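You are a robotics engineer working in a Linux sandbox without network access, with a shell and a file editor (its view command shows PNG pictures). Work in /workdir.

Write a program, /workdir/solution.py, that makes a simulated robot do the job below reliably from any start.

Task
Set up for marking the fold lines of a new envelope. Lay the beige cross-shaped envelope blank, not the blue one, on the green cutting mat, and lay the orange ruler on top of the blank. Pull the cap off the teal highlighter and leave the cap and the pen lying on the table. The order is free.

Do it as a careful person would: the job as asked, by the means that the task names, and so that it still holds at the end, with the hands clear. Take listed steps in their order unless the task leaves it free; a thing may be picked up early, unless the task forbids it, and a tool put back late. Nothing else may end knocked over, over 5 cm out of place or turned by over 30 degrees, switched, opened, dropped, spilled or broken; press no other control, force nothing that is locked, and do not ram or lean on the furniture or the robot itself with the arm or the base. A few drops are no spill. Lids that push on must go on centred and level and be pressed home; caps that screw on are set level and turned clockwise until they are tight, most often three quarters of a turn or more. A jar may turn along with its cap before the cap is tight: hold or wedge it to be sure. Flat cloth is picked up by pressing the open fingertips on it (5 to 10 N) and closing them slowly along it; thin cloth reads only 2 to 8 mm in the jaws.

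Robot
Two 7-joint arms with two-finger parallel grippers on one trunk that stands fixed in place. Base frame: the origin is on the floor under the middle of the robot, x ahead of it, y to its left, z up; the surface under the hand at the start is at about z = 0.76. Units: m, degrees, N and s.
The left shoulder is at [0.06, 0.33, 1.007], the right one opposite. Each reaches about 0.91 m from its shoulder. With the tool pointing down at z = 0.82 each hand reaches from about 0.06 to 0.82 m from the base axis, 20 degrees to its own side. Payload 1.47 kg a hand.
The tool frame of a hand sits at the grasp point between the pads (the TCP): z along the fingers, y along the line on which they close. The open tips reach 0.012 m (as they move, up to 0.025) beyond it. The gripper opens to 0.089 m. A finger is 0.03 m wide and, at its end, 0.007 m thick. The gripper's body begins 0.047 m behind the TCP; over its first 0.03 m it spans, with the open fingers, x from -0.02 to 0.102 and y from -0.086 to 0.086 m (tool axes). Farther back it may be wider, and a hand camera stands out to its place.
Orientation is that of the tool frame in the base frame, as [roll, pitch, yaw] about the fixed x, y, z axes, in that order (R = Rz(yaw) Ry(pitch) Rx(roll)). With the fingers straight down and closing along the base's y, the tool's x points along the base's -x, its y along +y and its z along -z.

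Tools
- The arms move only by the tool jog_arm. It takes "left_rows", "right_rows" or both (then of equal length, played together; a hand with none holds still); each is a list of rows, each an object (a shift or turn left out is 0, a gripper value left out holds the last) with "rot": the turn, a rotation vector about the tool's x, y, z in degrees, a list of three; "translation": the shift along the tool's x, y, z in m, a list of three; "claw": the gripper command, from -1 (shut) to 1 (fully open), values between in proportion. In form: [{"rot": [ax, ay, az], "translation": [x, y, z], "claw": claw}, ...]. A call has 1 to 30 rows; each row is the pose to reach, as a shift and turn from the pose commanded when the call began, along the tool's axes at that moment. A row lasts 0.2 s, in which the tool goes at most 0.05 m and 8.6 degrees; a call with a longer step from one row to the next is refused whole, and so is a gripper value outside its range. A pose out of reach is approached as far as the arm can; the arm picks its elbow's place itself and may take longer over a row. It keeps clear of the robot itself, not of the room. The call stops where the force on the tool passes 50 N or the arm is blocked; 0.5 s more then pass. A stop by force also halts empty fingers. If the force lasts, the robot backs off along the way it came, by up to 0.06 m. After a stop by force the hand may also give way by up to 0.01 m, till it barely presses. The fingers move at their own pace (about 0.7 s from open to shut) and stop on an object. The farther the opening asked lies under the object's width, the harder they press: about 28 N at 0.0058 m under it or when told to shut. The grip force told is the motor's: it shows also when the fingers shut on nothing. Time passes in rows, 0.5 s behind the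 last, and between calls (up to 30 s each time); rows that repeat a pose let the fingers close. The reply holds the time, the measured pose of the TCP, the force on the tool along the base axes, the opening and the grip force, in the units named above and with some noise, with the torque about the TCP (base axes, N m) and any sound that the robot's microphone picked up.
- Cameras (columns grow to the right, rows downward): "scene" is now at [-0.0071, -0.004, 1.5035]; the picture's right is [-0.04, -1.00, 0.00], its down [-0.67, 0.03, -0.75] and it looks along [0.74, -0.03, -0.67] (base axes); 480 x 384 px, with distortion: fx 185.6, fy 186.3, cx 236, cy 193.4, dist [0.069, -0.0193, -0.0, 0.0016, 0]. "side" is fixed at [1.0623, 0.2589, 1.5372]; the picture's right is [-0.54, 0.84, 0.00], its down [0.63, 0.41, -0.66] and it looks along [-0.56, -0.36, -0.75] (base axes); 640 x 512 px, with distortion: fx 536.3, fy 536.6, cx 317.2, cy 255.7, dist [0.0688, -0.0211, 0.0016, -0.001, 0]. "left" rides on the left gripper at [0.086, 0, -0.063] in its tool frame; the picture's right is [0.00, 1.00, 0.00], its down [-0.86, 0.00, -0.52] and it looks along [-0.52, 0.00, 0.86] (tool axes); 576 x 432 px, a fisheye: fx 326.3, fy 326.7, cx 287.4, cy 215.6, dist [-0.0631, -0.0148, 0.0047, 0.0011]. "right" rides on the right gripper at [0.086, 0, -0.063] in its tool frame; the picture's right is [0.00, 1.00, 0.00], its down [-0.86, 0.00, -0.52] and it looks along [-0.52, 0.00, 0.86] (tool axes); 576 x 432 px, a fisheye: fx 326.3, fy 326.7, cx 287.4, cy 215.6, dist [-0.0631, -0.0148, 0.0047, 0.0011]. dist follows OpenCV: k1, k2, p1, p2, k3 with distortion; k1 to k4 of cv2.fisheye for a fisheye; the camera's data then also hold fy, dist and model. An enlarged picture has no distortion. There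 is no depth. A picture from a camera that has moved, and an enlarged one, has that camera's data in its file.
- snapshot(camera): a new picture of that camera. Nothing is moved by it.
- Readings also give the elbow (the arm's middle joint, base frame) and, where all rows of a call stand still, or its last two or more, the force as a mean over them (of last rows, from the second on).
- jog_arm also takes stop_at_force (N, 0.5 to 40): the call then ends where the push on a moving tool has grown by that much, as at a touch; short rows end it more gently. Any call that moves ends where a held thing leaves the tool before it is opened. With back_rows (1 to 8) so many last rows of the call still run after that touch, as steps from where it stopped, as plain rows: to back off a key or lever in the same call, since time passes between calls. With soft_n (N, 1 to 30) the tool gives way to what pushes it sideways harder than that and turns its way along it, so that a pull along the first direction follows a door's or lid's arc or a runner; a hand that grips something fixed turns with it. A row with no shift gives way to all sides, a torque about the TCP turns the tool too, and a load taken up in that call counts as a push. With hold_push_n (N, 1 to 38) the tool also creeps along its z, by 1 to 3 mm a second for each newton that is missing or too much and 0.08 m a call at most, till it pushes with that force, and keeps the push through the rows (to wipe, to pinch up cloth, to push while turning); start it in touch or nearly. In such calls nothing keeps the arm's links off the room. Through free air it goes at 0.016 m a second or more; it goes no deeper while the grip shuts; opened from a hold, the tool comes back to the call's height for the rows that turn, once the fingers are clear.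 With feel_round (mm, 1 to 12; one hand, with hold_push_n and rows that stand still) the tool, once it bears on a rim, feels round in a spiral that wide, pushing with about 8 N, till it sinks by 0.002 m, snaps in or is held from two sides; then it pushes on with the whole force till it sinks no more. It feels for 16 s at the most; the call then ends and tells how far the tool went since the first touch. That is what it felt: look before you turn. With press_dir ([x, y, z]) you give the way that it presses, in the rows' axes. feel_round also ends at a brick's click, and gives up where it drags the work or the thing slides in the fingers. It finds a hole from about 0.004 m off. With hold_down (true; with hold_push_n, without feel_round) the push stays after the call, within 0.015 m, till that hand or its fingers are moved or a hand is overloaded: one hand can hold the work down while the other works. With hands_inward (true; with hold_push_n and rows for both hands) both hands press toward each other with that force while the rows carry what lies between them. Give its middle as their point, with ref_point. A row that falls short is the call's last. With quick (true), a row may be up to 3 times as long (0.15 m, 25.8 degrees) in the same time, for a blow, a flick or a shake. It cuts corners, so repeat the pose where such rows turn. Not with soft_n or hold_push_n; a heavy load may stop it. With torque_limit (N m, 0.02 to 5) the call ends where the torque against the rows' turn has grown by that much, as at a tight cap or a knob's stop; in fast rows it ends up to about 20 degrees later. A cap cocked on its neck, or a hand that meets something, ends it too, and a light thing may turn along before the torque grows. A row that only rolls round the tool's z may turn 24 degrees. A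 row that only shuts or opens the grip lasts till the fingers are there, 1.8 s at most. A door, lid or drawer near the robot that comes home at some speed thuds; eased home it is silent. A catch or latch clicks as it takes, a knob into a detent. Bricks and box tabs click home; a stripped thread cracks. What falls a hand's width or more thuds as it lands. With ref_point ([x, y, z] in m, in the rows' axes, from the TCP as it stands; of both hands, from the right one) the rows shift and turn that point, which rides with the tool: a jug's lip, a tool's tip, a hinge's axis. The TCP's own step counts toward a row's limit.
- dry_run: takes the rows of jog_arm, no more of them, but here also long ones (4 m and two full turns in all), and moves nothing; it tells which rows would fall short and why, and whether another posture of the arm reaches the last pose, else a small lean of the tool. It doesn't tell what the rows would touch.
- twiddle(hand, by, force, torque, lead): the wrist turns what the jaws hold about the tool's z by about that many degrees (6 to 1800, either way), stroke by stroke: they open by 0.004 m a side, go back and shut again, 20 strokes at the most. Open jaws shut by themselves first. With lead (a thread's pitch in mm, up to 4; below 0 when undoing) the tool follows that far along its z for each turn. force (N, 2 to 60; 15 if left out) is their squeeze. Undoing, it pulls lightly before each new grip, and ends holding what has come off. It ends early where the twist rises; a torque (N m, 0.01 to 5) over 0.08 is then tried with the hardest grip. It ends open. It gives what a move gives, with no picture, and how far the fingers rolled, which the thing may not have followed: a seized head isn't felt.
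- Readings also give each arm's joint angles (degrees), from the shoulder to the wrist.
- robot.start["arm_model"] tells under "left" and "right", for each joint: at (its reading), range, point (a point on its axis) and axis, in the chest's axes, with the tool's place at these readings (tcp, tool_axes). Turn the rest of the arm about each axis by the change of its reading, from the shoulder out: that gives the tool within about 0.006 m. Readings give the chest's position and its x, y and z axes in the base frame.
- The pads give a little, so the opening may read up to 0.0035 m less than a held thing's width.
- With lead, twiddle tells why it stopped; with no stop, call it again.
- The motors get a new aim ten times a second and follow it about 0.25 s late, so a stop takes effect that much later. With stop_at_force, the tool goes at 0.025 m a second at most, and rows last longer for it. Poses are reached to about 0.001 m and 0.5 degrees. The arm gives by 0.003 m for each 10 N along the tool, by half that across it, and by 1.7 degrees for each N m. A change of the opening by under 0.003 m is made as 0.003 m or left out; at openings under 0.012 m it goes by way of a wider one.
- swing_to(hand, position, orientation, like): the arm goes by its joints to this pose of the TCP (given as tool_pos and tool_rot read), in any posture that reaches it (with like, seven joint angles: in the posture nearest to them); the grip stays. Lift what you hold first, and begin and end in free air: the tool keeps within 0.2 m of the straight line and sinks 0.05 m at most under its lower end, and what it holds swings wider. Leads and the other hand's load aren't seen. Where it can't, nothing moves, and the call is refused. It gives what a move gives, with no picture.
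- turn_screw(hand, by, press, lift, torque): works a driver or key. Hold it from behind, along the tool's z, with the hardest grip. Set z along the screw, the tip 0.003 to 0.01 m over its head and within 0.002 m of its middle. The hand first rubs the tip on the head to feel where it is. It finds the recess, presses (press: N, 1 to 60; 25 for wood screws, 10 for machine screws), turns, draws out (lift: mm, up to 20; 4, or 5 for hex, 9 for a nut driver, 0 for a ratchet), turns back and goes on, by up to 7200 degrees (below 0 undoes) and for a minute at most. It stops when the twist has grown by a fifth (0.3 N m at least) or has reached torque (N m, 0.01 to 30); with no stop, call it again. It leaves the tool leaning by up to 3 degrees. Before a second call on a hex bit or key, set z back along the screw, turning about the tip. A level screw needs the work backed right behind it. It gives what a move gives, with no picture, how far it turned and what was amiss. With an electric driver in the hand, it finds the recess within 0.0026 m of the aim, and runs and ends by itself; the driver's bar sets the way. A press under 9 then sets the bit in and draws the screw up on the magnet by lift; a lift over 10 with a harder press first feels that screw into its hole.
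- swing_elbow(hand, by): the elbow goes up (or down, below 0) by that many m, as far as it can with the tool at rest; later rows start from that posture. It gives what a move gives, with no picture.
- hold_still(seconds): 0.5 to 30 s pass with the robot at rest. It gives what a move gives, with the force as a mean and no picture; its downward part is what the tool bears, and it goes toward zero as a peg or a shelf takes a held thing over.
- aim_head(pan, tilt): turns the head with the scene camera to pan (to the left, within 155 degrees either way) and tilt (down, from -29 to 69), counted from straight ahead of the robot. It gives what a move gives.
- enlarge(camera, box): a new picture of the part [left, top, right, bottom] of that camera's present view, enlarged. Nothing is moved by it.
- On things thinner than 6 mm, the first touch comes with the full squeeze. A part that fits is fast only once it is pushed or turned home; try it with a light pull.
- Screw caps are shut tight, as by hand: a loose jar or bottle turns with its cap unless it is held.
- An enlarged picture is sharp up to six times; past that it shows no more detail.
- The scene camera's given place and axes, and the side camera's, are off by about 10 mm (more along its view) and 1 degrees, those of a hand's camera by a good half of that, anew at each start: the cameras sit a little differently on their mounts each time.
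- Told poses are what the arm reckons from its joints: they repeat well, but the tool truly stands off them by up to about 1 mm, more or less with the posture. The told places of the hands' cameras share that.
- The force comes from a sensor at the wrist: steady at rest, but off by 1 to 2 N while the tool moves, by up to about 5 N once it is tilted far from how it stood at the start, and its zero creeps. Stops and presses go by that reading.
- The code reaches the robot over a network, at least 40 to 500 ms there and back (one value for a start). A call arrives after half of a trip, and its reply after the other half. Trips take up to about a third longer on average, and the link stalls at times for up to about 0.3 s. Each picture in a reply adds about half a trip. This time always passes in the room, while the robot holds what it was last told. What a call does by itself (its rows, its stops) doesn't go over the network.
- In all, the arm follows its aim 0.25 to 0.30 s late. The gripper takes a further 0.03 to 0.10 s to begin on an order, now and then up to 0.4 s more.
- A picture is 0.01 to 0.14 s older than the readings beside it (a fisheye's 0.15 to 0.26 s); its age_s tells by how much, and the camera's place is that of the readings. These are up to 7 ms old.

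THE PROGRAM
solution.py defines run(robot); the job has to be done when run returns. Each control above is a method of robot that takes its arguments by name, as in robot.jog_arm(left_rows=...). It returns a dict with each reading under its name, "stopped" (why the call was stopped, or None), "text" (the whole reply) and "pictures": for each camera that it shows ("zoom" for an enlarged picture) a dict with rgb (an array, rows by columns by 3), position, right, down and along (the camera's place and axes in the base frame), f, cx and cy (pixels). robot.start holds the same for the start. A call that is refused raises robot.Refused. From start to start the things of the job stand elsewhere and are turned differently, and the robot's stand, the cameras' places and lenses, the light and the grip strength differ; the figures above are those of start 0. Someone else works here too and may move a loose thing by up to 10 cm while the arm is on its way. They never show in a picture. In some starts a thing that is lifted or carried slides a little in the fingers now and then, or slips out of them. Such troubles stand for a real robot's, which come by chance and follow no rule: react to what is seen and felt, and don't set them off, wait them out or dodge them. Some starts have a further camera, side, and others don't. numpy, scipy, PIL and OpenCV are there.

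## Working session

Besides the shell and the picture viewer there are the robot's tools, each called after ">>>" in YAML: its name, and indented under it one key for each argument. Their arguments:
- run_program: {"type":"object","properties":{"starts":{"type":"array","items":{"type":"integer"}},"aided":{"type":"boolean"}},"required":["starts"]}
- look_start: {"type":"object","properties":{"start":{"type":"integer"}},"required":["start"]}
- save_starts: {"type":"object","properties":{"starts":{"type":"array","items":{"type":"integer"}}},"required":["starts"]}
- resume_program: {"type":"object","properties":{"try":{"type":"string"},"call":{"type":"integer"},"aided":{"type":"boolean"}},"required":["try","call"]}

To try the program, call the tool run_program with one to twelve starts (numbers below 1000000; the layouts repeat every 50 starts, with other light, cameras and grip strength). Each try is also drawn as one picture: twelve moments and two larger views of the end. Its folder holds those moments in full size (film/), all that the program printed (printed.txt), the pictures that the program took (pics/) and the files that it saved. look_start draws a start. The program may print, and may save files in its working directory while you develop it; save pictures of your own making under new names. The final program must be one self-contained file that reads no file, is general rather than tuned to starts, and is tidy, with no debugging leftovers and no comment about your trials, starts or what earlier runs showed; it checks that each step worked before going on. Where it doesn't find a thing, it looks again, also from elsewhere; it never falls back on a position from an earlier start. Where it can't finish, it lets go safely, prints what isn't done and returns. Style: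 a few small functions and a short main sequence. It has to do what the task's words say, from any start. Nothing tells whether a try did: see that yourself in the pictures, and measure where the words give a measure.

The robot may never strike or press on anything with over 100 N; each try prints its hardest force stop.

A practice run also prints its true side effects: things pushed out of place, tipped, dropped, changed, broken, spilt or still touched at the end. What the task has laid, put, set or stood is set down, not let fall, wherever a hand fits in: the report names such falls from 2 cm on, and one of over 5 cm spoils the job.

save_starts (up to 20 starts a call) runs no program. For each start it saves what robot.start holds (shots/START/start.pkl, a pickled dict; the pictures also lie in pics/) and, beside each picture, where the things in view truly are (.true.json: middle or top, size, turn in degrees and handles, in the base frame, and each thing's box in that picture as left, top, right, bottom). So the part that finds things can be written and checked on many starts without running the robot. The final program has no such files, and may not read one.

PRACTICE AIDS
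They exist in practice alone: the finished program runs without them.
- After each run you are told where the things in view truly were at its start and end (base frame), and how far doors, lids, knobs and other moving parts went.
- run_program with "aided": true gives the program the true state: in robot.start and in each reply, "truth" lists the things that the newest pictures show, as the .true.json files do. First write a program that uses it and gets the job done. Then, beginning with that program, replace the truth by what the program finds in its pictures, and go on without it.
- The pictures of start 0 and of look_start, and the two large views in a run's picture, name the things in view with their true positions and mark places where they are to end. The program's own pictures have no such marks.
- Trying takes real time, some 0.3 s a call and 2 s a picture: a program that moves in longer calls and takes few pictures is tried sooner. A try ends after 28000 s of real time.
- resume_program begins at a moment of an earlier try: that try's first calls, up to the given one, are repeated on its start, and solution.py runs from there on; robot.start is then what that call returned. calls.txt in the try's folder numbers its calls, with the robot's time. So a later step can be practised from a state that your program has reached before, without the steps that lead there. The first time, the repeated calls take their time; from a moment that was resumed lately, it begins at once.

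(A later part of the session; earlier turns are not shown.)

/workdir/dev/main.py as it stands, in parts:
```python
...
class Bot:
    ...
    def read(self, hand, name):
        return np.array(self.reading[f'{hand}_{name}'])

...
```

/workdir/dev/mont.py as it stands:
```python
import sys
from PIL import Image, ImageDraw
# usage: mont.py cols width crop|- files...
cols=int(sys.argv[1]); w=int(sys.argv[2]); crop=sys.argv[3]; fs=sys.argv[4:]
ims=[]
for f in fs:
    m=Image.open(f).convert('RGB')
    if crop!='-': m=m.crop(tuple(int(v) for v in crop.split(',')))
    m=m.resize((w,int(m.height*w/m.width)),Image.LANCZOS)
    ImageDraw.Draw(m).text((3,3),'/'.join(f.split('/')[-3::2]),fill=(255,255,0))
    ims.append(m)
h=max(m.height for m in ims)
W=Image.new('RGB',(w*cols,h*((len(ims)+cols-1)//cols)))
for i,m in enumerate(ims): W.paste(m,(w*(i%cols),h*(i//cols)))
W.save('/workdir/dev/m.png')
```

View /workdir/dev/m.png

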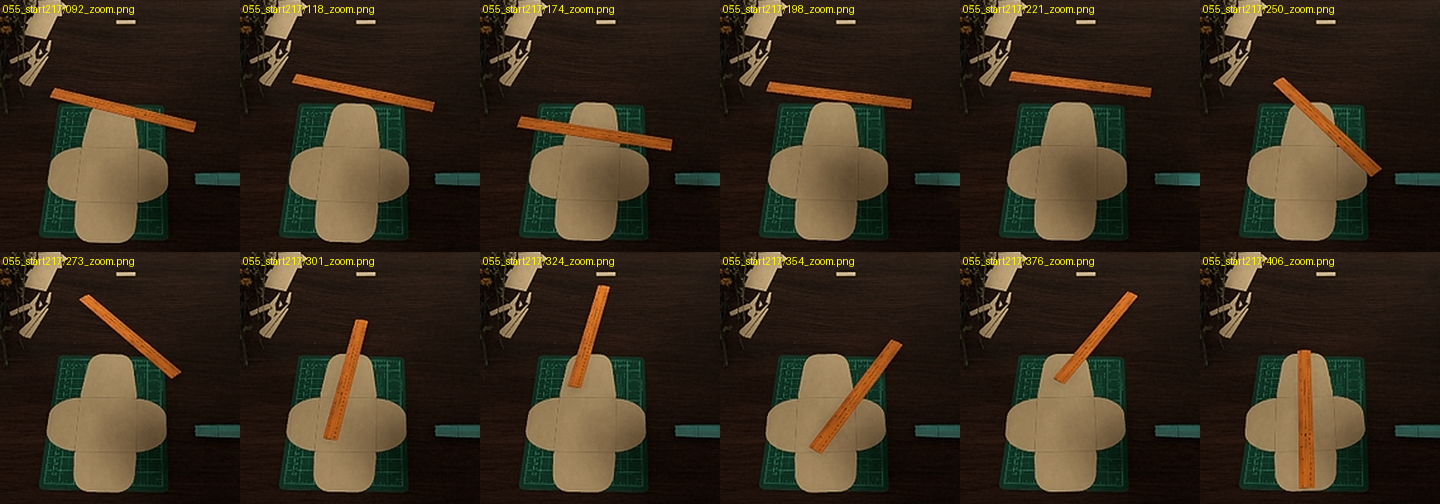

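>>> run_program:
  starts: [217,228,223]

```text
start 217: the program ran to its end; ended at 156 s after 84 calls; force stops 0; side effects: none; picture: runs/056_start217/film.png
truly, at the start (base frame, m): envelope blank middle [0.454, 0.317, 0.761], its own corners [[0.325, 0.388, 0.76], [0.307, 0.304, 0.76], [0.592, 0.25, 0.765], [0.607, 0.322, 0.765]], 100% lying open; green mat top [0.45, 0.051, 0.762], turned 0.0 degrees; ruler middle [0.664, -0.016, 0.761], turned -105.0 degrees; highlighter middle [0.42, -0.18, 0.768], turned -89.0 degrees; highlighter cap middle [0.419, -0.133, 0.769], turned 91.0 degrees; cutting mat middle [0.45, 0.05, 0.761], turned 0.0 degrees; glue nozzle middle [0.733, -0.29, 0.935], turned to 0.0 degrees (shut 0.0, open 180.0); glue bottle middle [0.733, -0.29, 0.842], turned -90.0 degrees; finished envelope middle [0.617, -0.391, 0.761], its own corners [[0.505, -0.356, 0.76], [0.511, -0.442, 0.76], [0.594, -0.43, 0.761], [0.589, -0.356, 0.761]], 52% lying open; right table drawer middle [0.437, -0.32, 0.664], slid to 0.0 (shut 0.0, open 0.31); long thin paper wedge middle [0.697, 0.219, 0.76], its own corners [[0.653, 0.242, 0.76], [0.649, 0.229, 0.76], [0.744, 0.201, 0.76], [0.743, 0.205, 0.76]], 100% lying open; long wide paper wedge middle [0.71, 0.226, 0.76], its own corners [[0.666, 0.258, 0.761], [0.653, 0.244, 0.76], [0.76, 0.201, 0.761], [0.666, 0.258, 0.761]], 100% lying open; paper scrap middle [0.731, 0.222, 0.76], its own corners [[0.725, 0.226, 0.76], [0.725, 0.226, 0.76], [0.733, 0.217, 0.76], [0.733, 0.228, 0.76]], 100% lying open; paper scrap middle [0.729, 0.242, 0.76], its own corners [[0.722, 0.246, 0.76], [0.714, 0.237, 0.76], [0.74, 0.243, 0.76], [0.74, 0.243, 0.76]], 100% lying open; paper strip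 middle [0.731, 0.234, 0.76], its own corners [[0.703, 0.234, 0.76], [0.703, 0.234, 0.76], [0.754, 0.234, 0.76], [0.738, 0.241, 0.76]], 100% lying open; paper strip middle [0.736, 0.266, 0.76], its own corners [[0.716, 0.283, 0.76], [0.743, 0.242, 0.76], [0.758, 0.251, 0.76], [0.727, 0.289, 0.76]], 100% lying open
truly, at the end (base frame, m): envelope blank middle [0.441, 0.05, 0.763], its own corners [[0.299, 0.093, 0.763], [0.299, 0.007, 0.763], [0.59, 0.014, 0.763], [0.59, 0.088, 0.763]], 100% lying open; green mat top [0.45, 0.051, 0.762], turned 0.0 degrees; ruler middle [0.449, 0.05, 0.764], turned -180.0 degrees; highlighter middle [0.421, -0.26, 0.768], turned -89.0 degrees; left table drawer middle [0.437, 0.42, 0.664], slid to 0.0 (shut 0.0, open 0.31); invitation card middle [0.62, -0.54, 0.76], its own corners [[0.573, -0.486, 0.76], [0.563, -0.583, 0.76], [0.666, -0.594, 0.76], [0.677, -0.497, 0.76]], 100% lying open; finished envelope middle [0.617, -0.391, 0.761], its own corners [[0.505, -0.356, 0.76], [0.511, -0.442, 0.76], [0.594, -0.43, 0.761], [0.589, -0.356, 0.761]], 52% lying open; right table drawer middle [0.437, -0.32, 0.664], slid to 0.0 (shut 0.0, open 0.31); letter middle [0.66, 0.55, 0.76], its own corners [[0.551, 0.593, 0.76], [0.56, 0.488, 0.76], [0.769, 0.507, 0.76], [0.76, 0.611, 0.76]], 100% lying open; blank paper label middle [0.63, -0.65, 0.76], its own corners [[0.597, -0.662, 0.76], [0.656, -0.673, 0.76], [0.662, -0.638, 0.76], [0.603, -0.628, 0.76]], 100% lying open; glue nozzle middle [0.733, -0.29, 0.935], turned to 0.0 degrees (shut 0.0, open 180.0); highlighter cap middle [0.42, -0.133, 0.769], turned 91.0 degrees
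truly, parts that move: glue nozzle turns from 0 (shut) to 180 (open) degrees: 0 at the start, 0 to 0 on the way, 0 at the end; right table drawer slides from 0 (shut) to 310 (open) mm: 0 at the start, 0 to 0 on the way, 0 at the end; left table drawer slides from 0 (shut) to 310 (open) mm: 0 at the start, 0 to 0 on the way, 0 at the end
All done.

start 228: the program ran to its end; ended at 149 s after 87 calls; force stops 0; side effects: none; picture: runs/056_start228/film.png
truly, at the start (base frame, m): envelope blank middle [0.454, 0.267, 0.761], its own corners [[0.325, 0.338, 0.76], [0.307, 0.254, 0.76], [0.592, 0.2, 0.765], [0.607, 0.272, 0.765]], 100% lying open; green mat top [0.45, 0.001, 0.762], turned 0.0 degrees; ruler middle [0.636, -0.066, 0.761], turned -91.0 degrees; highlighter middle [0.42, -0.23, 0.768], turned -89.0 degrees; highlighter cap middle [0.419, -0.183, 0.769], turned 91.0 degrees; glue nozzle middle [0.733, -0.34, 0.935], turned to 0.0 degrees (shut 0.0, open 180.0); cutting mat middle [0.45, 0.0, 0.761], turned 0.0 degrees; finished envelope middle [0.617, -0.441, 0.761], its own corners [[0.505, -0.406, 0.76], [0.511, -0.492, 0.76], [0.594, -0.48, 0.761], [0.589, -0.406, 0.761]], 52% lying open; right table drawer middle [0.437, -0.37, 0.664], slid to 0.0 (shut 0.0, open 0.31); glue bottle middle [0.733, -0.34, 0.842], turned -90.0 degrees; long thin paper wedge middle [0.697, 0.169, 0.76], its own corners [[0.653, 0.192, 0.76], [0.649, 0.179, 0.76], [0.744, 0.151, 0.76], [0.743, 0.155, 0.76]], 100% lying open; long wide paper wedge middle [0.71, 0.176, 0.76], its own corners [[0.666, 0.208, 0.761], [0.653, 0.194, 0.76], [0.76, 0.151, 0.761], [0.666, 0.208, 0.761]], 100% lying open; paper scrap middle [0.729, 0.192, 0.76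], its own corners [[0.722, 0.196, 0.76], [0.714, 0.187, 0.76], [0.74, 0.193, 0.76], [0.74, 0.193, 0.76]], 100% lying open; paper scrap middle [0.731, 0.172, 0.76], its own corners [[0.725, 0.176, 0.76], [0.725, 0.176, 0.76], [0.733, 0.167, 0.76], [0.733, 0.178, 0.76]], 100% lying open; paper strip middle [0.731, 0.184, 0.76], its own corners [[0.703, 0.184, 0.76], [0.703, 0.184, 0.76], [0.754, 0.184, 0.76], [0.738, 0.191, 0.76]], 100% lying open; paper strip middle [0.736, 0.216, 0.76], its own corners [[0.716, 0.233, 0.76], [0.743, 0.192, 0.76], [0.758, 0.201, 0.76], [0.727, 0.239, 0.76]], 100% lying open
truly, at the end (base frame, m): envelope blank middle [0.464, 0.0, 0.763], its own corners [[0.321, 0.039, 0.763], [0.324, -0.047, 0.763], [0.614, -0.031, 0.763], [0.612, 0.042, 0.763]], 100% lying open; green mat top [0.467, 0.0, 0.762], turned 2.0 degrees; ruler middle [0.471, 0.001, 0.764], turned -179.0 degrees; highlighter middle [0.424, -0.309, 0.768], turned -88.0 degrees; finished envelope middle [0.617, -0.441, 0.761], its own corners [[0.505, -0.406, 0.76], [0.511, -0.492, 0.76], [0.594, -0.48, 0.761], [0.589, -0.406, 0.761]], 52% lying open; right table drawer middle [0.437, -0.37, 0.664], slid to 0.0 (shut 0.0, open 0.31); left table drawer middle [0.437, 0.37, 0.664], slid to 0.0 (shut 0.0, open 0.31); invitation card middle [0.62, -0.59, 0.76], its own corners [[0.573, -0.536, 0.76], [0.563, -0.633, 0.76], [0.666, -0.644, 0.76], [0.677, -0.547, 0.76]], 100% lying open; letter middle [0.66, 0.5, 0.76], its own corners [[0.551, 0.543, 0.76], [0.56, 0.438, 0.76], [0.769, 0.457, 0.76], [0.76, 0.561, 0.76]], 100% lying open; highlighter cap middle [0.419, -0.183, 0.769], turned 92.0 degrees; glue nozzle middle [0.733, -0.34, 0.935], turned to 0.0 degrees (shut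 0.0, open 180.0); blank paper label middle [0.63, -0.7, 0.76], its own corners [[0.597, -0.712, 0.76], [0.656, -0.723, 0.76], [0.662, -0.688, 0.76], [0.603, -0.678, 0.76]], 100% lying open; glue bottle middle [0.733, -0.34, 0.842], turned -90.0 degrees
truly, parts that move: glue nozzle turns from 0 (shut) to 180 (open) degrees: 0 at the start, 0 to 0 on the way, 0 at the end; right table drawer slides from 0 (shut) to 310 (open) mm: 0 at the start, 0 to 0 on the way, 0 at the end; left table drawer slides from 0 (shut) to 310 (open) mm: 0 at the start, 0 to 0 on the way, 0 at the end
All done.

start 223: the program ran to its end; ended at 166 s after 103 calls; force stops 0; side effects: none; picture: runs/056_start223/film.png
truly, at the start (base frame, m): envelope blank middle [0.454, 0.267, 0.761], its own corners [[0.325, 0.338, 0.76], [0.307, 0.254, 0.76], [0.592, 0.2, 0.765], [0.607, 0.272, 0.765]], 100% lying open; green mat top [0.45, 0.001, 0.762], turned 0.0 degrees; ruler middle [0.848, -0.112, 0.761], turned -15.0 degrees; highlighter middle [0.42, -0.23, 0.768], turned -89.0 degrees; highlighter cap middle [0.419, -0.183, 0.769], turned 91.0 degrees; cutting mat middle [0.45, 0.0, 0.761], turned 0.0 degrees; glue nozzle middle [0.733, -0.34, 0.935], turned to 0.0 degrees (shut 0.0, open 180.0); glue bottle middle [0.733, -0.34, 0.842], turned -90.0 degrees; finished envelope middle [0.617, -0.441, 0.761], its own corners [[0.505, -0.406, 0.76], [0.511, -0.492, 0.76], [0.594, -0.48, 0.761], [0.589, -0.406, 0.761]], 52% lying open; right table drawer middle [0.437, -0.37, 0.664], slid to 0.0 (shut 0.0, open 0.31); long thin paper wedge middle [0.697, 0.169, 0.76], its own corners [[0.653, 0.192, 0.76], [0.649, 0.179, 0.76], [0.744, 0.151, 0.76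], [0.743, 0.155, 0.76]], 100% lying open; long wide paper wedge middle [0.71, 0.176, 0.76], its own corners [[0.666, 0.208, 0.761], [0.653, 0.194, 0.76], [0.76, 0.151, 0.761], [0.666, 0.208, 0.761]], 100% lying open; paper scrap middle [0.731, 0.172, 0.76], its own corners [[0.725, 0.176, 0.76], [0.725, 0.176, 0.76], [0.733, 0.167, 0.76], [0.733, 0.178, 0.76]], 100% lying open; paper scrap middle [0.729, 0.192, 0.76], its own corners [[0.722, 0.196, 0.76], [0.714, 0.187, 0.76], [0.74, 0.193, 0.76], [0.74, 0.193, 0.76]], 100% lying open; paper strip middle [0.731, 0.184, 0.76], its own corners [[0.703, 0.184, 0.76], [0.703, 0.184, 0.76], [0.754, 0.184, 0.76], [0.738, 0.191, 0.76]], 100% lying open; paper strip middle [0.736, 0.216, 0.76], its own corners [[0.716, 0.233, 0.76], [0.743, 0.192, 0.76], [0.758, 0.201, 0.76], [0.727, 0.239, 0.76]], 100% lying open
truly, at the end (base frame, m): envelope blank middle [0.447, 0.0, 0.763], its own corners [[0.304, 0.042, 0.763], [0.305, -0.044, 0.763], [0.596, -0.036, 0.763], [0.595, 0.038, 0.763]], 100% lying open; green mat top [0.45, 0.0, 0.762], turned 0.0 degrees; ruler middle [0.454, -0.006, 0.764], turned 0.0 degrees; highlighter middle [0.421, -0.31, 0.768], turned -89.0 degrees; finished envelope middle [0.617, -0.441, 0.761], its own corners [[0.505, -0.406, 0.76], [0.511, -0.492, 0.76], [0.594, -0.48, 0.761], [0.589, -0.406, 0.761]], 52% lying open; right table drawer middle [0.437, -0.37, 0.664], slid to 0.0 (shut 0.0, open 0.31); left table drawer middle [0.437, 0.37, 0.664], slid to 0.0 (shut 0.0, open 0.31); invitation card middle [0.62, -0.59, 0.76], its own corners [[0.573, -0.536, 0.76], [0.563, -0.633, 0.76], [0.666, -0.644, 0.76], [0.677, -0.547, 0.76]], 100% lying open; letter middle [0.66, 0.5, 0.76], its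 own corners [[0.551, 0.543, 0.76], [0.56, 0.438, 0.76], [0.769, 0.457, 0.76], [0.76, 0.561, 0.76]], 100% lying open; highlighter cap middle [0.419, -0.183, 0.769], turned 91.0 degrees; glue nozzle middle [0.733, -0.34, 0.935], turned to 0.0 degrees (shut 0.0, open 180.0); blank paper label middle [0.63, -0.7, 0.76], its own corners [[0.597, -0.712, 0.76], [0.656, -0.723, 0.76], [0.662, -0.688, 0.76], [0.603, -0.678, 0.76]], 100% lying open; glue bottle middle [0.733, -0.34, 0.842], turned -90.0 degrees
truly, parts that move: glue nozzle turns from 0 (shut) to 180 (open) degrees: 0 at the start, 0 to 0 on the way, 0 at the end; right table drawer slides from 0 (shut) to 310 (open) mm: 0 at the start, 0 to 0 on the way, 0 at the end; left table drawer slides from 0 (shut) to 310 (open) mm: 0 at the start, 0 to 0 on the way, 0 at the end; ink pad lid turns from 0 (shut) to 125 (open) degrees: -0 at the start, -0 to -0 on the way, -0 at the end
All done.
```

```bash
cd /workdir && cmp dev/main.py solution.py && (python -m pyflakes solution.py 2>&1 | head); grep -n "open(\|truth\|import \|print(" solution.py; python - <<'E'
import ast,re
s=open('/workdir/solution.py').read(); t=ast.parse(s)
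for n in ast.walk(t):
    if isinstance(n,(ast.FunctionDef,ast.ClassDef)) and len(re.findall(r'\b'+n.name+r'\b',s))<2: print('unused',n.name)
print(max(map(len,s.splitlines())), len(s.splitlines()))
E
sed -n '/^def plan_slide/,/^# -* the highlighter/p' solution.py
```

```text
python3.13: No module named pyflakes
6:from collections import Counter, namedtuple
7:from contextlib import suppress
8:from itertools import product
10:import cv2
11:import numpy as np
12:from scipy.spatial.transform import Rotation
660:            print('Not done: ' + '; '.join(undone) if undone else 'All done.')
665:            print(f'Setback while {name}: {reason}')
unused run
123 666
def plan_slide(ruler, blank):
    """The hand and Pose to press on a ruler that lies too near the paper for a pinch, if it does."""
    along = heading(ruler.yaw)
    place = ruler.centre + np.clip((blank.centre - ruler.centre) @ along, -0.05, 0.05) * along
    hand = min(SIDES, key=lambda hand: norm(place - SHOULDERS[hand]))
    if clearance(blank.mask)([ruler.centre]) < 0.03 and norm(place - SHOULDERS[hand]) < REACH:
        return hand, Pose(place, None, nearest(ruler.yaw + 90, 225 * SIDES[hand]), 0, 0.05)


def slide_ruler_off(bot, ruler, blank, hand, pose):
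    """Hold the blank and slide the ruler off its far end.

    A pinch on the paper would crease it, and sliding inward would push the ruler under a flap.
    """
    holder = next(other for other in SIDES if other != hand)
    away = heading(blank.yaw)
    flap = blank.centre - (blank.length / 2 - 0.03) * away
    bot.land(blank, {holder: Pose(flap, None, wrist_yaw(holder, flap, blank.yaw), 25, 0.05)})
    bot.press(holder, 6, wait=1, hold_down=True)
    bot.land(ruler, {hand: pose})
    distance = blank.length / 2 + 0.065 - (ruler.centre - blank.centre) @ away
    bot.press(hand, 3, wait=1)
    bot.press(hand, 3, bot.place(hand) + distance * away, step=0.004)


def lay_ruler(bot, scene, attempt):
    ruler, blank = scene.ruler, scene.blank
    check(ruler and blank, 'the ruler or the blank was not found')
    slide = plan_slide(ruler, blank)
    if slide:
        return slide_ruler_off(bot, ruler, blank, *slide)
    way, hand, pose = plan_ruler(scene)
    check(way, 'the ruler is out of reach')
    shift = bot.land(ruler, {hand: pose})
    if way == 'rake':
        return bot.press(hand, 3.5, bot.place(hand) + 0.02 * heading(pose.yaw) + needed_pull(scene, pose.yaw), step=0.012)
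    bot.confirm(hand, ruler, shift)
    pinch_ruler(bot, hand, clearance(blank.mask)([pose.place]) < 0.045)
    if way == 'carry':
        carry_ruler(bot, hand, scene, (pose.place - ruler.centre) @ heading(pose.yaw), shift)
    else:
        bot.go(hand, bot.place(hand) + needed_pull(scene, bearing(blank.centre - ruler.centre)), step=0.015)
    check(bot.grips(hand), 'the ruler slipped out')
    bot.touch(hand)


# ---------------------------------------------------------------- the highlighter
```

>>> run_program:
  starts: [45,46,47,48,49]

```text
start 45: the program ran to its end; ended at 157 s after 83 calls; force stops 0; side effects: none; picture: runs/057_start45/film.png
truly, at the start (base frame, m): envelope blank middle [0.504, 0.317, 0.761], its own corners [[0.375, 0.388, 0.76], [0.357, 0.304, 0.76], [0.642, 0.25, 0.765], [0.657, 0.322, 0.765]], 100% lying open; green mat top [0.5, 0.05, 0.762], turned 0.0 degrees; ruler middle [0.664, -0.133, 0.761], turned -155.0 degrees; highlighter middle [0.47, -0.18, 0.768], turned -89.0 degrees; long thin paper wedge middle [0.747, 0.219, 0.76], its own corners [[0.703, 0.242, 0.76], [0.699, 0.229, 0.76], [0.794, 0.201, 0.76], [0.793, 0.205, 0.76]], 100% lying open; cutting mat middle [0.5, 0.05, 0.761], turned 0.0 degrees; long wide paper wedge middle [0.76, 0.226, 0.76], its own corners [[0.716, 0.258, 0.761], [0.703, 0.244, 0.76], [0.81, 0.201, 0.761], [0.716, 0.258, 0.761]], 100% lying open; paper scrap middle [0.779, 0.242, 0.76], its own corners [[0.772, 0.246, 0.76], [0.764, 0.237, 0.76], [0.79, 0.243, 0.76], [0.79, 0.243, 0.76]], 100% lying open; paper scrap middle [0.781, 0.222, 0.76], its own corners [[0.775, 0.226, 0.76], [0.775, 0.226, 0.76], [0.783, 0.217, 0.76], [0.783, 0.228, 0.76]], 100%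 lying open; paper strip middle [0.781, 0.234, 0.76], its own corners [[0.753, 0.234, 0.76], [0.753, 0.234, 0.76], [0.804, 0.234, 0.76], [0.788, 0.241, 0.76]], 100% lying open; paper strip middle [0.786, 0.266, 0.76], its own corners [[0.766, 0.283, 0.76], [0.793, 0.242, 0.76], [0.808, 0.251, 0.76], [0.777, 0.289, 0.76]], 100% lying open; paper scrap middle [0.808, 0.222, 0.76], its own corners [[0.797, 0.224, 0.76], [0.803, 0.216, 0.76], [0.803, 0.216, 0.76], [0.816, 0.224, 0.76]], 100% lying open; highlighter cap middle [0.469, -0.133, 0.769], turned 91.0 degrees; short paper wedge middle [0.822, 0.235, 0.76], its own corners [[0.804, 0.248, 0.76], [0.792, 0.237, 0.761], [0.846, 0.227, 0.761], [0.804, 0.248, 0.76]], 100% lying open; paper strip middle [0.829, 0.205, 0.76], its own corners [[0.812, 0.21, 0.76], [0.81, 0.201, 0.76], [0.846, 0.202, 0.76], [0.846, 0.207, 0.76]], 100% lying open; chrysanthemum spray middle [0.766, 0.326, 0.782], turned -90.0 degrees
truly, at the end (base frame, m): envelope blank middle [0.497, 0.05, 0.763], its own corners [[0.356, 0.095, 0.763], [0.354, 0.009, 0.763], [0.645, 0.01, 0.763], [0.646, 0.084, 0.763]], 100% lying open; green mat top [0.5, 0.05, 0.762], turned 0.0 degrees; ruler middle [0.505, 0.05, 0.764], turned 179.0 degrees; highlighter middle [0.485, -0.258, 0.768], turned -81.0 degrees; left table drawer middle [0.487, 0.42, 0.664], slid to 0.0 (shut 0.0, open 0.31); right table drawer middle [0.487, -0.32, 0.664], slid to 0.0 (shut 0.0, open 0.31); invitation card middle [0.67, -0.54, 0.76], its own corners [[0.623, -0.486, 0.76], [0.613, -0.583, 0.76], [0.716, -0.594, 0.76], [0.727, -0.497, 0.76]], 100% lying open; finished envelope middle [0.667, -0.391, 0.761], its own corners [[0.555, -0.356, 0.76], [0.561, -0.442,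 0.76], [0.644, -0.43, 0.761], [0.639, -0.356, 0.761]], 52% lying open; letter middle [0.71, 0.55, 0.76], its own corners [[0.601, 0.593, 0.76], [0.61, 0.488, 0.76], [0.819, 0.507, 0.76], [0.81, 0.611, 0.76]], 100% lying open; highlighter cap middle [0.464, -0.133, 0.769], turned 99.0 degrees; blank paper label middle [0.68, -0.65, 0.76], its own corners [[0.647, -0.662, 0.76], [0.706, -0.673, 0.76], [0.712, -0.638, 0.76], [0.653, -0.628, 0.76]], 100% lying open
truly, parts that move: left table drawer slides from 0 (shut) to 310 (open) mm: 0 at the start, 0 to 0 on the way, 0 at the end; right table drawer slides from 0 (shut) to 310 (open) mm: 0 at the start, 0 to 0 on the way, 0 at the end; glue nozzle turns from 0 (shut) to 180 (open) degrees: 0 at the start, 0 to 0 on the way, 0 at the end
All done.

start 46: the program ran to its end; ended at 191 s after 113 calls; force stops 0; side effects: none; picture: runs/057_start46/film.png
truly, at the start (base frame, m): envelope blank middle [0.454, 0.267, 0.761], its own corners [[0.325, 0.338, 0.76], [0.307, 0.254, 0.76], [0.592, 0.2, 0.765], [0.607, 0.272, 0.765]], 100% lying open; green mat top [0.45, 0.001, 0.762], turned 0.0 degrees; ruler middle [0.805, -0.175, 0.761], turned 0.0 degrees; highlighter middle [0.42, -0.23, 0.768], turned -89.0 degrees; cutting mat middle [0.45, 0.0, 0.761], turned 0.0 degrees; highlighter cap middle [0.419, -0.183, 0.769], turned 91.0 degrees; long thin paper wedge middle [0.697, 0.169, 0.76], its own corners [[0.653, 0.192, 0.76], [0.649, 0.179, 0.76], [0.744, 0.151, 0.76], [0.743, 0.155, 0.76]], 100% lying open; long wide paper wedge middle [0.71, 0.176, 0.76], its own corners [[0.666, 0.208, 0.761], [0.653, 0.194, 0.76], [0.76, 0.151, 0.761], [0.666, 0.208, 0.761]], 100%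 lying open; paper scrap middle [0.729, 0.192, 0.76], its own corners [[0.722, 0.196, 0.76], [0.714, 0.187, 0.76], [0.74, 0.193, 0.76], [0.74, 0.193, 0.76]], 100% lying open; paper strip middle [0.731, 0.184, 0.76], its own corners [[0.703, 0.184, 0.76], [0.703, 0.184, 0.76], [0.754, 0.184, 0.76], [0.738, 0.191, 0.76]], 100% lying open; paper strip middle [0.736, 0.216, 0.76], its own corners [[0.716, 0.233, 0.76], [0.743, 0.192, 0.76], [0.758, 0.201, 0.76], [0.727, 0.239, 0.76]], 100% lying open; glue nozzle middle [0.733, -0.34, 0.935], turned to 0.0 degrees (shut 0.0, open 180.0); paper scrap middle [0.758, 0.172, 0.76], its own corners [[0.747, 0.174, 0.76], [0.753, 0.166, 0.76], [0.753, 0.166, 0.76], [0.766, 0.174, 0.76]], 100% lying open; short paper wedge middle [0.772, 0.185, 0.76], its own corners [[0.754, 0.198, 0.76], [0.742, 0.187, 0.761], [0.796, 0.177, 0.761], [0.754, 0.198, 0.76]], 100% lying open; paper strip middle [0.779, 0.155, 0.76], its own corners [[0.762, 0.16, 0.76], [0.76, 0.151, 0.76], [0.796, 0.152, 0.76], [0.796, 0.157, 0.76]], 100% lying open; left table drawer middle [0.437, 0.37, 0.664], slid to 0.0 (shut 0.0, open 0.31)
truly, at the end (base frame, m): envelope blank middle [0.448, 0.002, 0.763], its own corners [[0.306, 0.046, 0.763], [0.306, -0.04, 0.763], [0.596, -0.035, 0.763], [0.597, 0.039, 0.763]], 100% lying open; green mat top [0.45, 0.001, 0.762], turned 0.0 degrees; ruler middle [0.45, -0.001, 0.764], turned 0.0 degrees; highlighter middle [0.422, -0.31, 0.768], turned -89.0 degrees; finished envelope middle [0.617, -0.441, 0.761], its own corners [[0.505, -0.406, 0.76], [0.511, -0.492, 0.76], [0.594, -0.48, 0.761], [0.589, -0.406, 0.761]], 52% lying open; left table drawer middle [0.437, 0.37, 0.664], slid to 0.0 (shut 0.0, open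 0.31); right table drawer middle [0.437, -0.37, 0.664], slid to 0.0 (shut 0.0, open 0.31); invitation card middle [0.62, -0.59, 0.76], its own corners [[0.573, -0.536, 0.76], [0.563, -0.633, 0.76], [0.666, -0.644, 0.76], [0.677, -0.547, 0.76]], 100% lying open; letter middle [0.66, 0.5, 0.76], its own corners [[0.551, 0.543, 0.76], [0.56, 0.438, 0.76], [0.769, 0.457, 0.76], [0.76, 0.561, 0.76]], 100% lying open; highlighter cap middle [0.418, -0.184, 0.769], turned 92.0 degrees; glue nozzle middle [0.733, -0.34, 0.935], turned to 0.0 degrees (shut 0.0, open 180.0); blank paper label middle [0.63, -0.7, 0.76], its own corners [[0.597, -0.712, 0.76], [0.656, -0.723, 0.76], [0.662, -0.688, 0.76], [0.603, -0.678, 0.76]], 100% lying open; glue bottle middle [0.733, -0.34, 0.842], turned -90.0 degrees
truly, parts that move: glue nozzle turns from 0 (shut) to 180 (open) degrees: 0 at the start, 0 to 0 on the way, 0 at the end; left table drawer slides from 0 (shut) to 310 (open) mm: 0 at the start, 0 to 0 on the way, 0 at the end; right table drawer slides from 0 (shut) to 310 (open) mm: 0 at the start, 0 to 0 on the way, 0 at the end; ink pad lid turns from 0 (shut) to 125 (open) degrees: -0 at the start, -0 to -0 on the way, -0 at the end
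Setback while laying the ruler on the blank: the ruler has moved
All done.

start 47: the program ran to its end; ended at 225 s after 120 calls; force stops 0; side effects: none; picture: runs/057_start47/film.png
truly, at the start (base frame, m): envelope blank middle [0.454, 0.317, 0.761], its own corners [[0.325, 0.388, 0.76], [0.307, 0.304, 0.76], [0.592, 0.25, 0.765], [0.607, 0.322, 0.765]], 100% lying open; green mat top [0.45, 0.051, 0.762], turned 0.0 degrees; ruler middle [0.753, -0.048, 0.761], turned 126.0 degrees; highlighter middle [0.42, -0.18, 0.768], turned -89.0 degrees; highlighter cap middle [0.419, -0.133, 0.769], turned 91.0 degrees; cutting mat middle [0.45, 0.05, 0.761], turned 0.0 degrees; glue nozzle middle [0.733, -0.29, 0.935], turned to 0.0 degrees (shut 0.0, open 180.0); long thin paper wedge middle [0.697, 0.219, 0.76], its own corners [[0.653, 0.242, 0.76], [0.649, 0.229, 0.76], [0.744, 0.201, 0.76], [0.743, 0.205, 0.76]], 100% lying open; long wide paper wedge middle [0.71, 0.226, 0.76], its own corners [[0.666, 0.258, 0.761], [0.653, 0.244, 0.76], [0.76, 0.201, 0.761], [0.666, 0.258, 0.761]], 100% lying open; right table drawer middle [0.437, -0.32, 0.664], slid to 0.0 (shut 0.0, open 0.31); finished envelope middle [0.617, -0.391, 0.761], its own corners [[0.505, -0.356, 0.76], [0.511, -0.442, 0.76], [0.594, -0.43, 0.761], [0.589, -0.356, 0.761]], 52% lying open; glue bottle middle [0.733, -0.29, 0.842], turned -90.0 degrees; paper scrap middle [0.729, 0.242, 0.76], its own corners [[0.722, 0.246, 0.76], [0.714, 0.237, 0.76], [0.74, 0.243, 0.76], [0.74, 0.243, 0.76]], 100% lying open; paper strip middle [0.731, 0.234, 0.76], its own corners [[0.703, 0.234, 0.76], [0.703, 0.234, 0.76], [0.754, 0.234, 0.76], [0.738, 0.241, 0.76]], 100%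 lying open; paper strip middle [0.736, 0.266, 0.76], its own corners [[0.716, 0.283, 0.76], [0.743, 0.242, 0.76], [0.758, 0.251, 0.76], [0.727, 0.289, 0.76]], 100% lying open; short paper wedge middle [0.772, 0.235, 0.76], its own corners [[0.754, 0.248, 0.76], [0.742, 0.237, 0.761], [0.796, 0.227, 0.761], [0.754, 0.248, 0.76]], 100% lying open
truly, at the end (base frame, m): envelope blank middle [0.444, 0.048, 0.763], its own corners [[0.301, 0.089, 0.763], [0.303, 0.003, 0.763], [0.593, 0.014, 0.763], [0.592, 0.088, 0.763]], 100% lying open; green mat top [0.45, 0.05, 0.762], turned 0.0 degrees; ruler middle [0.453, 0.051, 0.764], turned -177.0 degrees; highlighter middle [0.42, -0.26, 0.768], turned -91.0 degrees; left table drawer middle [0.437, 0.42, 0.664], slid to 0.0 (shut 0.0, open 0.31); invitation card middle [0.62, -0.54, 0.76], its own corners [[0.573, -0.486, 0.76], [0.563, -0.583, 0.76], [0.666, -0.594, 0.76], [0.677, -0.497, 0.76]], 100% lying open; finished envelope middle [0.617, -0.391, 0.761], its own corners [[0.505, -0.356, 0.76], [0.511, -0.442, 0.76], [0.594, -0.43, 0.761], [0.589, -0.356, 0.761]], 52% lying open; right table drawer middle [0.437, -0.32, 0.664], slid to 0.0 (shut 0.0, open 0.31); letter middle [0.66, 0.55, 0.76], its own corners [[0.551, 0.593, 0.76], [0.56, 0.488, 0.76], [0.769, 0.507, 0.76], [0.76, 0.611, 0.76]], 100% lying open; blank paper label middle [0.63, -0.65, 0.76], its own corners [[0.597, -0.662, 0.76], [0.656, -0.673, 0.76], [0.662, -0.638, 0.76], [0.603, -0.628, 0.76]], 100% lying open; glue nozzle middle [0.733, -0.29, 0.935], turned to 0.0 degrees (shut 0.0, open 180.0); highlighter cap middle [0.42, -0.133, 0.769], turned 91.0 degrees
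truly, parts that move: glue nozzle turns from 0 (shut) to 180 (open) degrees: 0 at the start, 0 to 0 on the way, 0 at the end; right table drawer slides from 0 (shut) to 310 (open) mm: 0 at the start, 0 to 0 on the way, 0 at the end; left table drawer slides from 0 (shut) to 310 (open) mm: 0 at the start, 0 to 0 on the way, 0 at the end; ink pad lid turns from 0 (shut) to 125 (open) degrees: -0 at the start, -0 to -0 on the way, -0 at the end
All done.

start 48: the program ran to its end; ended at 199 s after 124 calls; force stops 0; side effects: none; picture: runs/057_start48/film.png
truly, at the start (base frame, m): envelope blank middle [0.504, 0.367, 0.761], its own corners [[0.375, 0.438, 0.76], [0.357, 0.354, 0.76], [0.642, 0.3, 0.765], [0.657, 0.372, 0.765]], 100% lying open; green mat top [0.5, 0.1, 0.762], turned 0.0 degrees; ruler middle [0.873, -0.037, 0.761], turned -18.0 degrees; highlighter middle [0.47, -0.13, 0.768], turned -89.0 degrees; highlighter cap middle [0.469, -0.083, 0.769], turned 91.0 degrees; long thin paper wedge middle [0.747, 0.269, 0.76], its own corners [[0.703, 0.292, 0.76], [0.699, 0.279, 0.76], [0.794, 0.251, 0.76], [0.793, 0.255, 0.76]], 100% lying open; long wide paper wedge middle [0.76, 0.276, 0.76], its own corners [[0.716, 0.308, 0.761], [0.703, 0.294, 0.76], [0.81, 0.251, 0.761], [0.716, 0.308, 0.761]], 100% lying open; cutting mat middle [0.5, 0.1, 0.761], turned 0.0 degrees; paper strip middle [0.781, 0.284, 0.76], its own corners [[0.753, 0.284, 0.76], [0.753, 0.284, 0.76], [0.804, 0.284, 0.76], [0.788, 0.291, 0.76]], 100% lying open; paper strip middle [0.786, 0.316, 0.76], its own corners [[0.766, 0.333, 0.76], [0.793, 0.292, 0.76], [0.808, 0.301, 0.76], [0.777, 0.339, 0.76]], 100% lying open; short paper wedge middle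 [0.822, 0.285, 0.76], its own corners [[0.804, 0.298, 0.76], [0.792, 0.287, 0.761], [0.846, 0.277, 0.761], [0.804, 0.298, 0.76]], 100% lying open; chrysanthemum spray middle [0.766, 0.376, 0.782], turned -90.0 degrees; paper strip middle [0.829, 0.255, 0.76], its own corners [[0.812, 0.26, 0.76], [0.81, 0.251, 0.76], [0.846, 0.252, 0.76], [0.846, 0.257, 0.76]], 100% lying open; left table drawer middle [0.487, 0.47, 0.664], slid to 0.0 (shut 0.0, open 0.31); glue nozzle middle [0.783, -0.24, 0.935], turned to 0.0 degrees (shut 0.0, open 180.0); chrysanthemum spray middle [0.787, 0.347, 0.78], turned -90.0 degrees
truly, at the end (base frame, m): envelope blank middle [0.497, 0.097, 0.763], its own corners [[0.354, 0.139, 0.763], [0.355, 0.052, 0.763], [0.646, 0.062, 0.763], [0.645, 0.136, 0.763]], 100% lying open; green mat top [0.5, 0.1, 0.762], turned 0.0 degrees; ruler middle [0.494, 0.096, 0.764], turned 1.0 degrees; highlighter middle [0.473, -0.21, 0.768], turned -89.0 degrees; left table drawer middle [0.487, 0.47, 0.664], slid to 0.0 (shut 0.0, open 0.31); invitation card middle [0.67, -0.49, 0.76], its own corners [[0.623, -0.436, 0.76], [0.613, -0.533, 0.76], [0.716, -0.544, 0.76], [0.727, -0.447, 0.76]], 100% lying open; finished envelope middle [0.667, -0.341, 0.761], its own corners [[0.555, -0.306, 0.76], [0.561, -0.392, 0.76], [0.644, -0.38, 0.761], [0.639, -0.306, 0.761]], 52% lying open; blank paper label middle [0.68, -0.6, 0.76], its own corners [[0.647, -0.612, 0.76], [0.706, -0.623, 0.76], [0.712, -0.588, 0.76], [0.653, -0.578, 0.76]], 100% lying open; right table drawer middle [0.487, -0.27, 0.664], slid to 0.0 (shut 0.0, open 0.31); letter middle [0.71, 0.6, 0.76], its own corners [[0.601, 0.643, 0.76], [0.61, 0.538, 0.76], [0.819, 0.557, 0.76],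 [0.81, 0.661, 0.76]], 100% lying open
truly, parts that move: left table drawer slides from 0 (shut) to 310 (open) mm: 0 at the start, 0 to 0 on the way, 0 at the end; glue nozzle turns from 0 (shut) to 180 (open) degrees: 0 at the start, 0 to 0 on the way, 0 at the end; right table drawer slides from 0 (shut) to 310 (open) mm: 0 at the start, 0 to 0 on the way, 0 at the end; ink pad lid turns from 0 (shut) to 125 (open) degrees: -0 at the start, -0 to -0 on the way, -0 at the end
All done.

start 49: the program ran to its end; ended at 175 s after 94 calls; force stops 0; side effects: none; picture: runs/057_start49/film.png
truly, at the start (base frame, m): envelope blank middle [0.454, 0.317, 0.761], its own corners [[0.325, 0.388, 0.76], [0.307, 0.304, 0.76], [0.592, 0.25, 0.765], [0.607, 0.322, 0.765]], 100% lying open; green mat top [0.45, 0.051, 0.762], turned 0.0 degrees; ruler middle [0.745, -0.072, 0.761], turned -85.0 degrees; highlighter middle [0.42, -0.18, 0.768], turned -89.0 degrees; highlighter cap middle [0.419, -0.133, 0.769], turned 91.0 degrees; long thin paper wedge middle [0.697, 0.219, 0.76], its own corners [[0.653, 0.242, 0.76], [0.649, 0.229, 0.76], [0.744, 0.201, 0.76], [0.743, 0.205, 0.76]], 100% lying open; long wide paper wedge middle [0.71, 0.226, 0.76], its own corners [[0.666, 0.258, 0.761], [0.653, 0.244, 0.76], [0.76, 0.201, 0.761], [0.666, 0.258, 0.761]], 100% lying open; paper scrap middle [0.729, 0.242, 0.76], its own corners [[0.722, 0.246, 0.76], [0.714, 0.237, 0.76], [0.74, 0.243, 0.76], [0.74, 0.243, 0.76]], 100% lying open; paper strip middle [0.731, 0.234, 0.76], its own corners [[0.703, 0.234, 0.76], [0.703, 0.234, 0.76], [0.754, 0.234, 0.76], [0.738, 0.241, 0.76]], 100% lying open; paper strip middle [0.736, 0.266, 0.76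], its own corners [[0.716, 0.283, 0.76], [0.743, 0.242, 0.76], [0.758, 0.251, 0.76], [0.727, 0.289, 0.76]], 100% lying open; paper scrap middle [0.758, 0.222, 0.76], its own corners [[0.747, 0.224, 0.76], [0.753, 0.216, 0.76], [0.753, 0.216, 0.76], [0.766, 0.224, 0.76]], 100% lying open; short paper wedge middle [0.772, 0.235, 0.76], its own corners [[0.754, 0.248, 0.76], [0.742, 0.237, 0.761], [0.796, 0.227, 0.761], [0.754, 0.248, 0.76]], 100% lying open; cutting mat middle [0.45, 0.05, 0.761], turned 0.0 degrees; paper strip middle [0.779, 0.205, 0.76], its own corners [[0.762, 0.21, 0.76], [0.76, 0.201, 0.76], [0.796, 0.202, 0.76], [0.796, 0.207, 0.76]], 100% lying open; chrysanthemum spray middle [0.716, 0.326, 0.782], turned -90.0 degrees; chrysanthemum spray middle [0.737, 0.297, 0.78], turned -90.0 degrees
truly, at the end (base frame, m): envelope blank middle [0.447, 0.049, 0.763], its own corners [[0.304, 0.091, 0.763], [0.305, 0.005, 0.763], [0.596, 0.014, 0.763], [0.595, 0.087, 0.763]], 100% lying open; green mat top [0.45, 0.05, 0.762], turned 0.0 degrees; ruler middle [0.45, 0.045, 0.764], turned 0.0 degrees; highlighter middle [0.423, -0.26, 0.768], turned -88.0 degrees; left table drawer middle [0.437, 0.42, 0.664], slid to 0.0 (shut 0.0, open 0.31); invitation card middle [0.62, -0.54, 0.76], its own corners [[0.573, -0.486, 0.76], [0.563, -0.583, 0.76], [0.666, -0.594, 0.76], [0.677, -0.497, 0.76]], 100% lying open; finished envelope middle [0.617, -0.391, 0.761], its own corners [[0.505, -0.356, 0.76], [0.511, -0.442, 0.76], [0.594, -0.43, 0.761], [0.589, -0.356, 0.761]], 52% lying open; right table drawer middle [0.437, -0.32, 0.664], slid to 0.0 (shut 0.0, open 0.31); letter middle [0.66, 0.55, 0.76], its own corners [[0.551, 0.593, 0.76], [0.56, 0.488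, 0.76], [0.769, 0.507, 0.76], [0.76, 0.611, 0.76]], 100% lying open; blank paper label middle [0.63, -0.65, 0.76], its own corners [[0.597, -0.662, 0.76], [0.656, -0.673, 0.76], [0.662, -0.638, 0.76], [0.603, -0.628, 0.76]], 100% lying open; glue nozzle middle [0.733, -0.29, 0.935], turned to 0.0 degrees (shut 0.0, open 180.0); highlighter cap middle [0.42, -0.133, 0.769], turned 92.0 degrees
truly, parts that move: left table drawer slides from 0 (shut) to 310 (open) mm: 0 at the start, 0 to 0 on the way, 0 at the end; right table drawer slides from 0 (shut) to 310 (open) mm: 0 at the start, 0 to 0 on the way, 0 at the end; glue nozzle turns from 0 (shut) to 180 (open) degrees: 0 at the start, 0 to 0 on the way, 0 at the end; ink pad lid turns from 0 (shut) to 125 (open) degrees: -0 at the start, -0 to -0 on the way, -0 at the end
All done.
```

```bash
cd /workdir && cmp solution.py runs/057_start45/solution.py && echo unchanged && python dev/mont.py 3 520 110,110,400,310 $(for d in runs/057_start*; do ls $d/pics/*zoom.png | tail -1; done)
```

```text
unchanged
```

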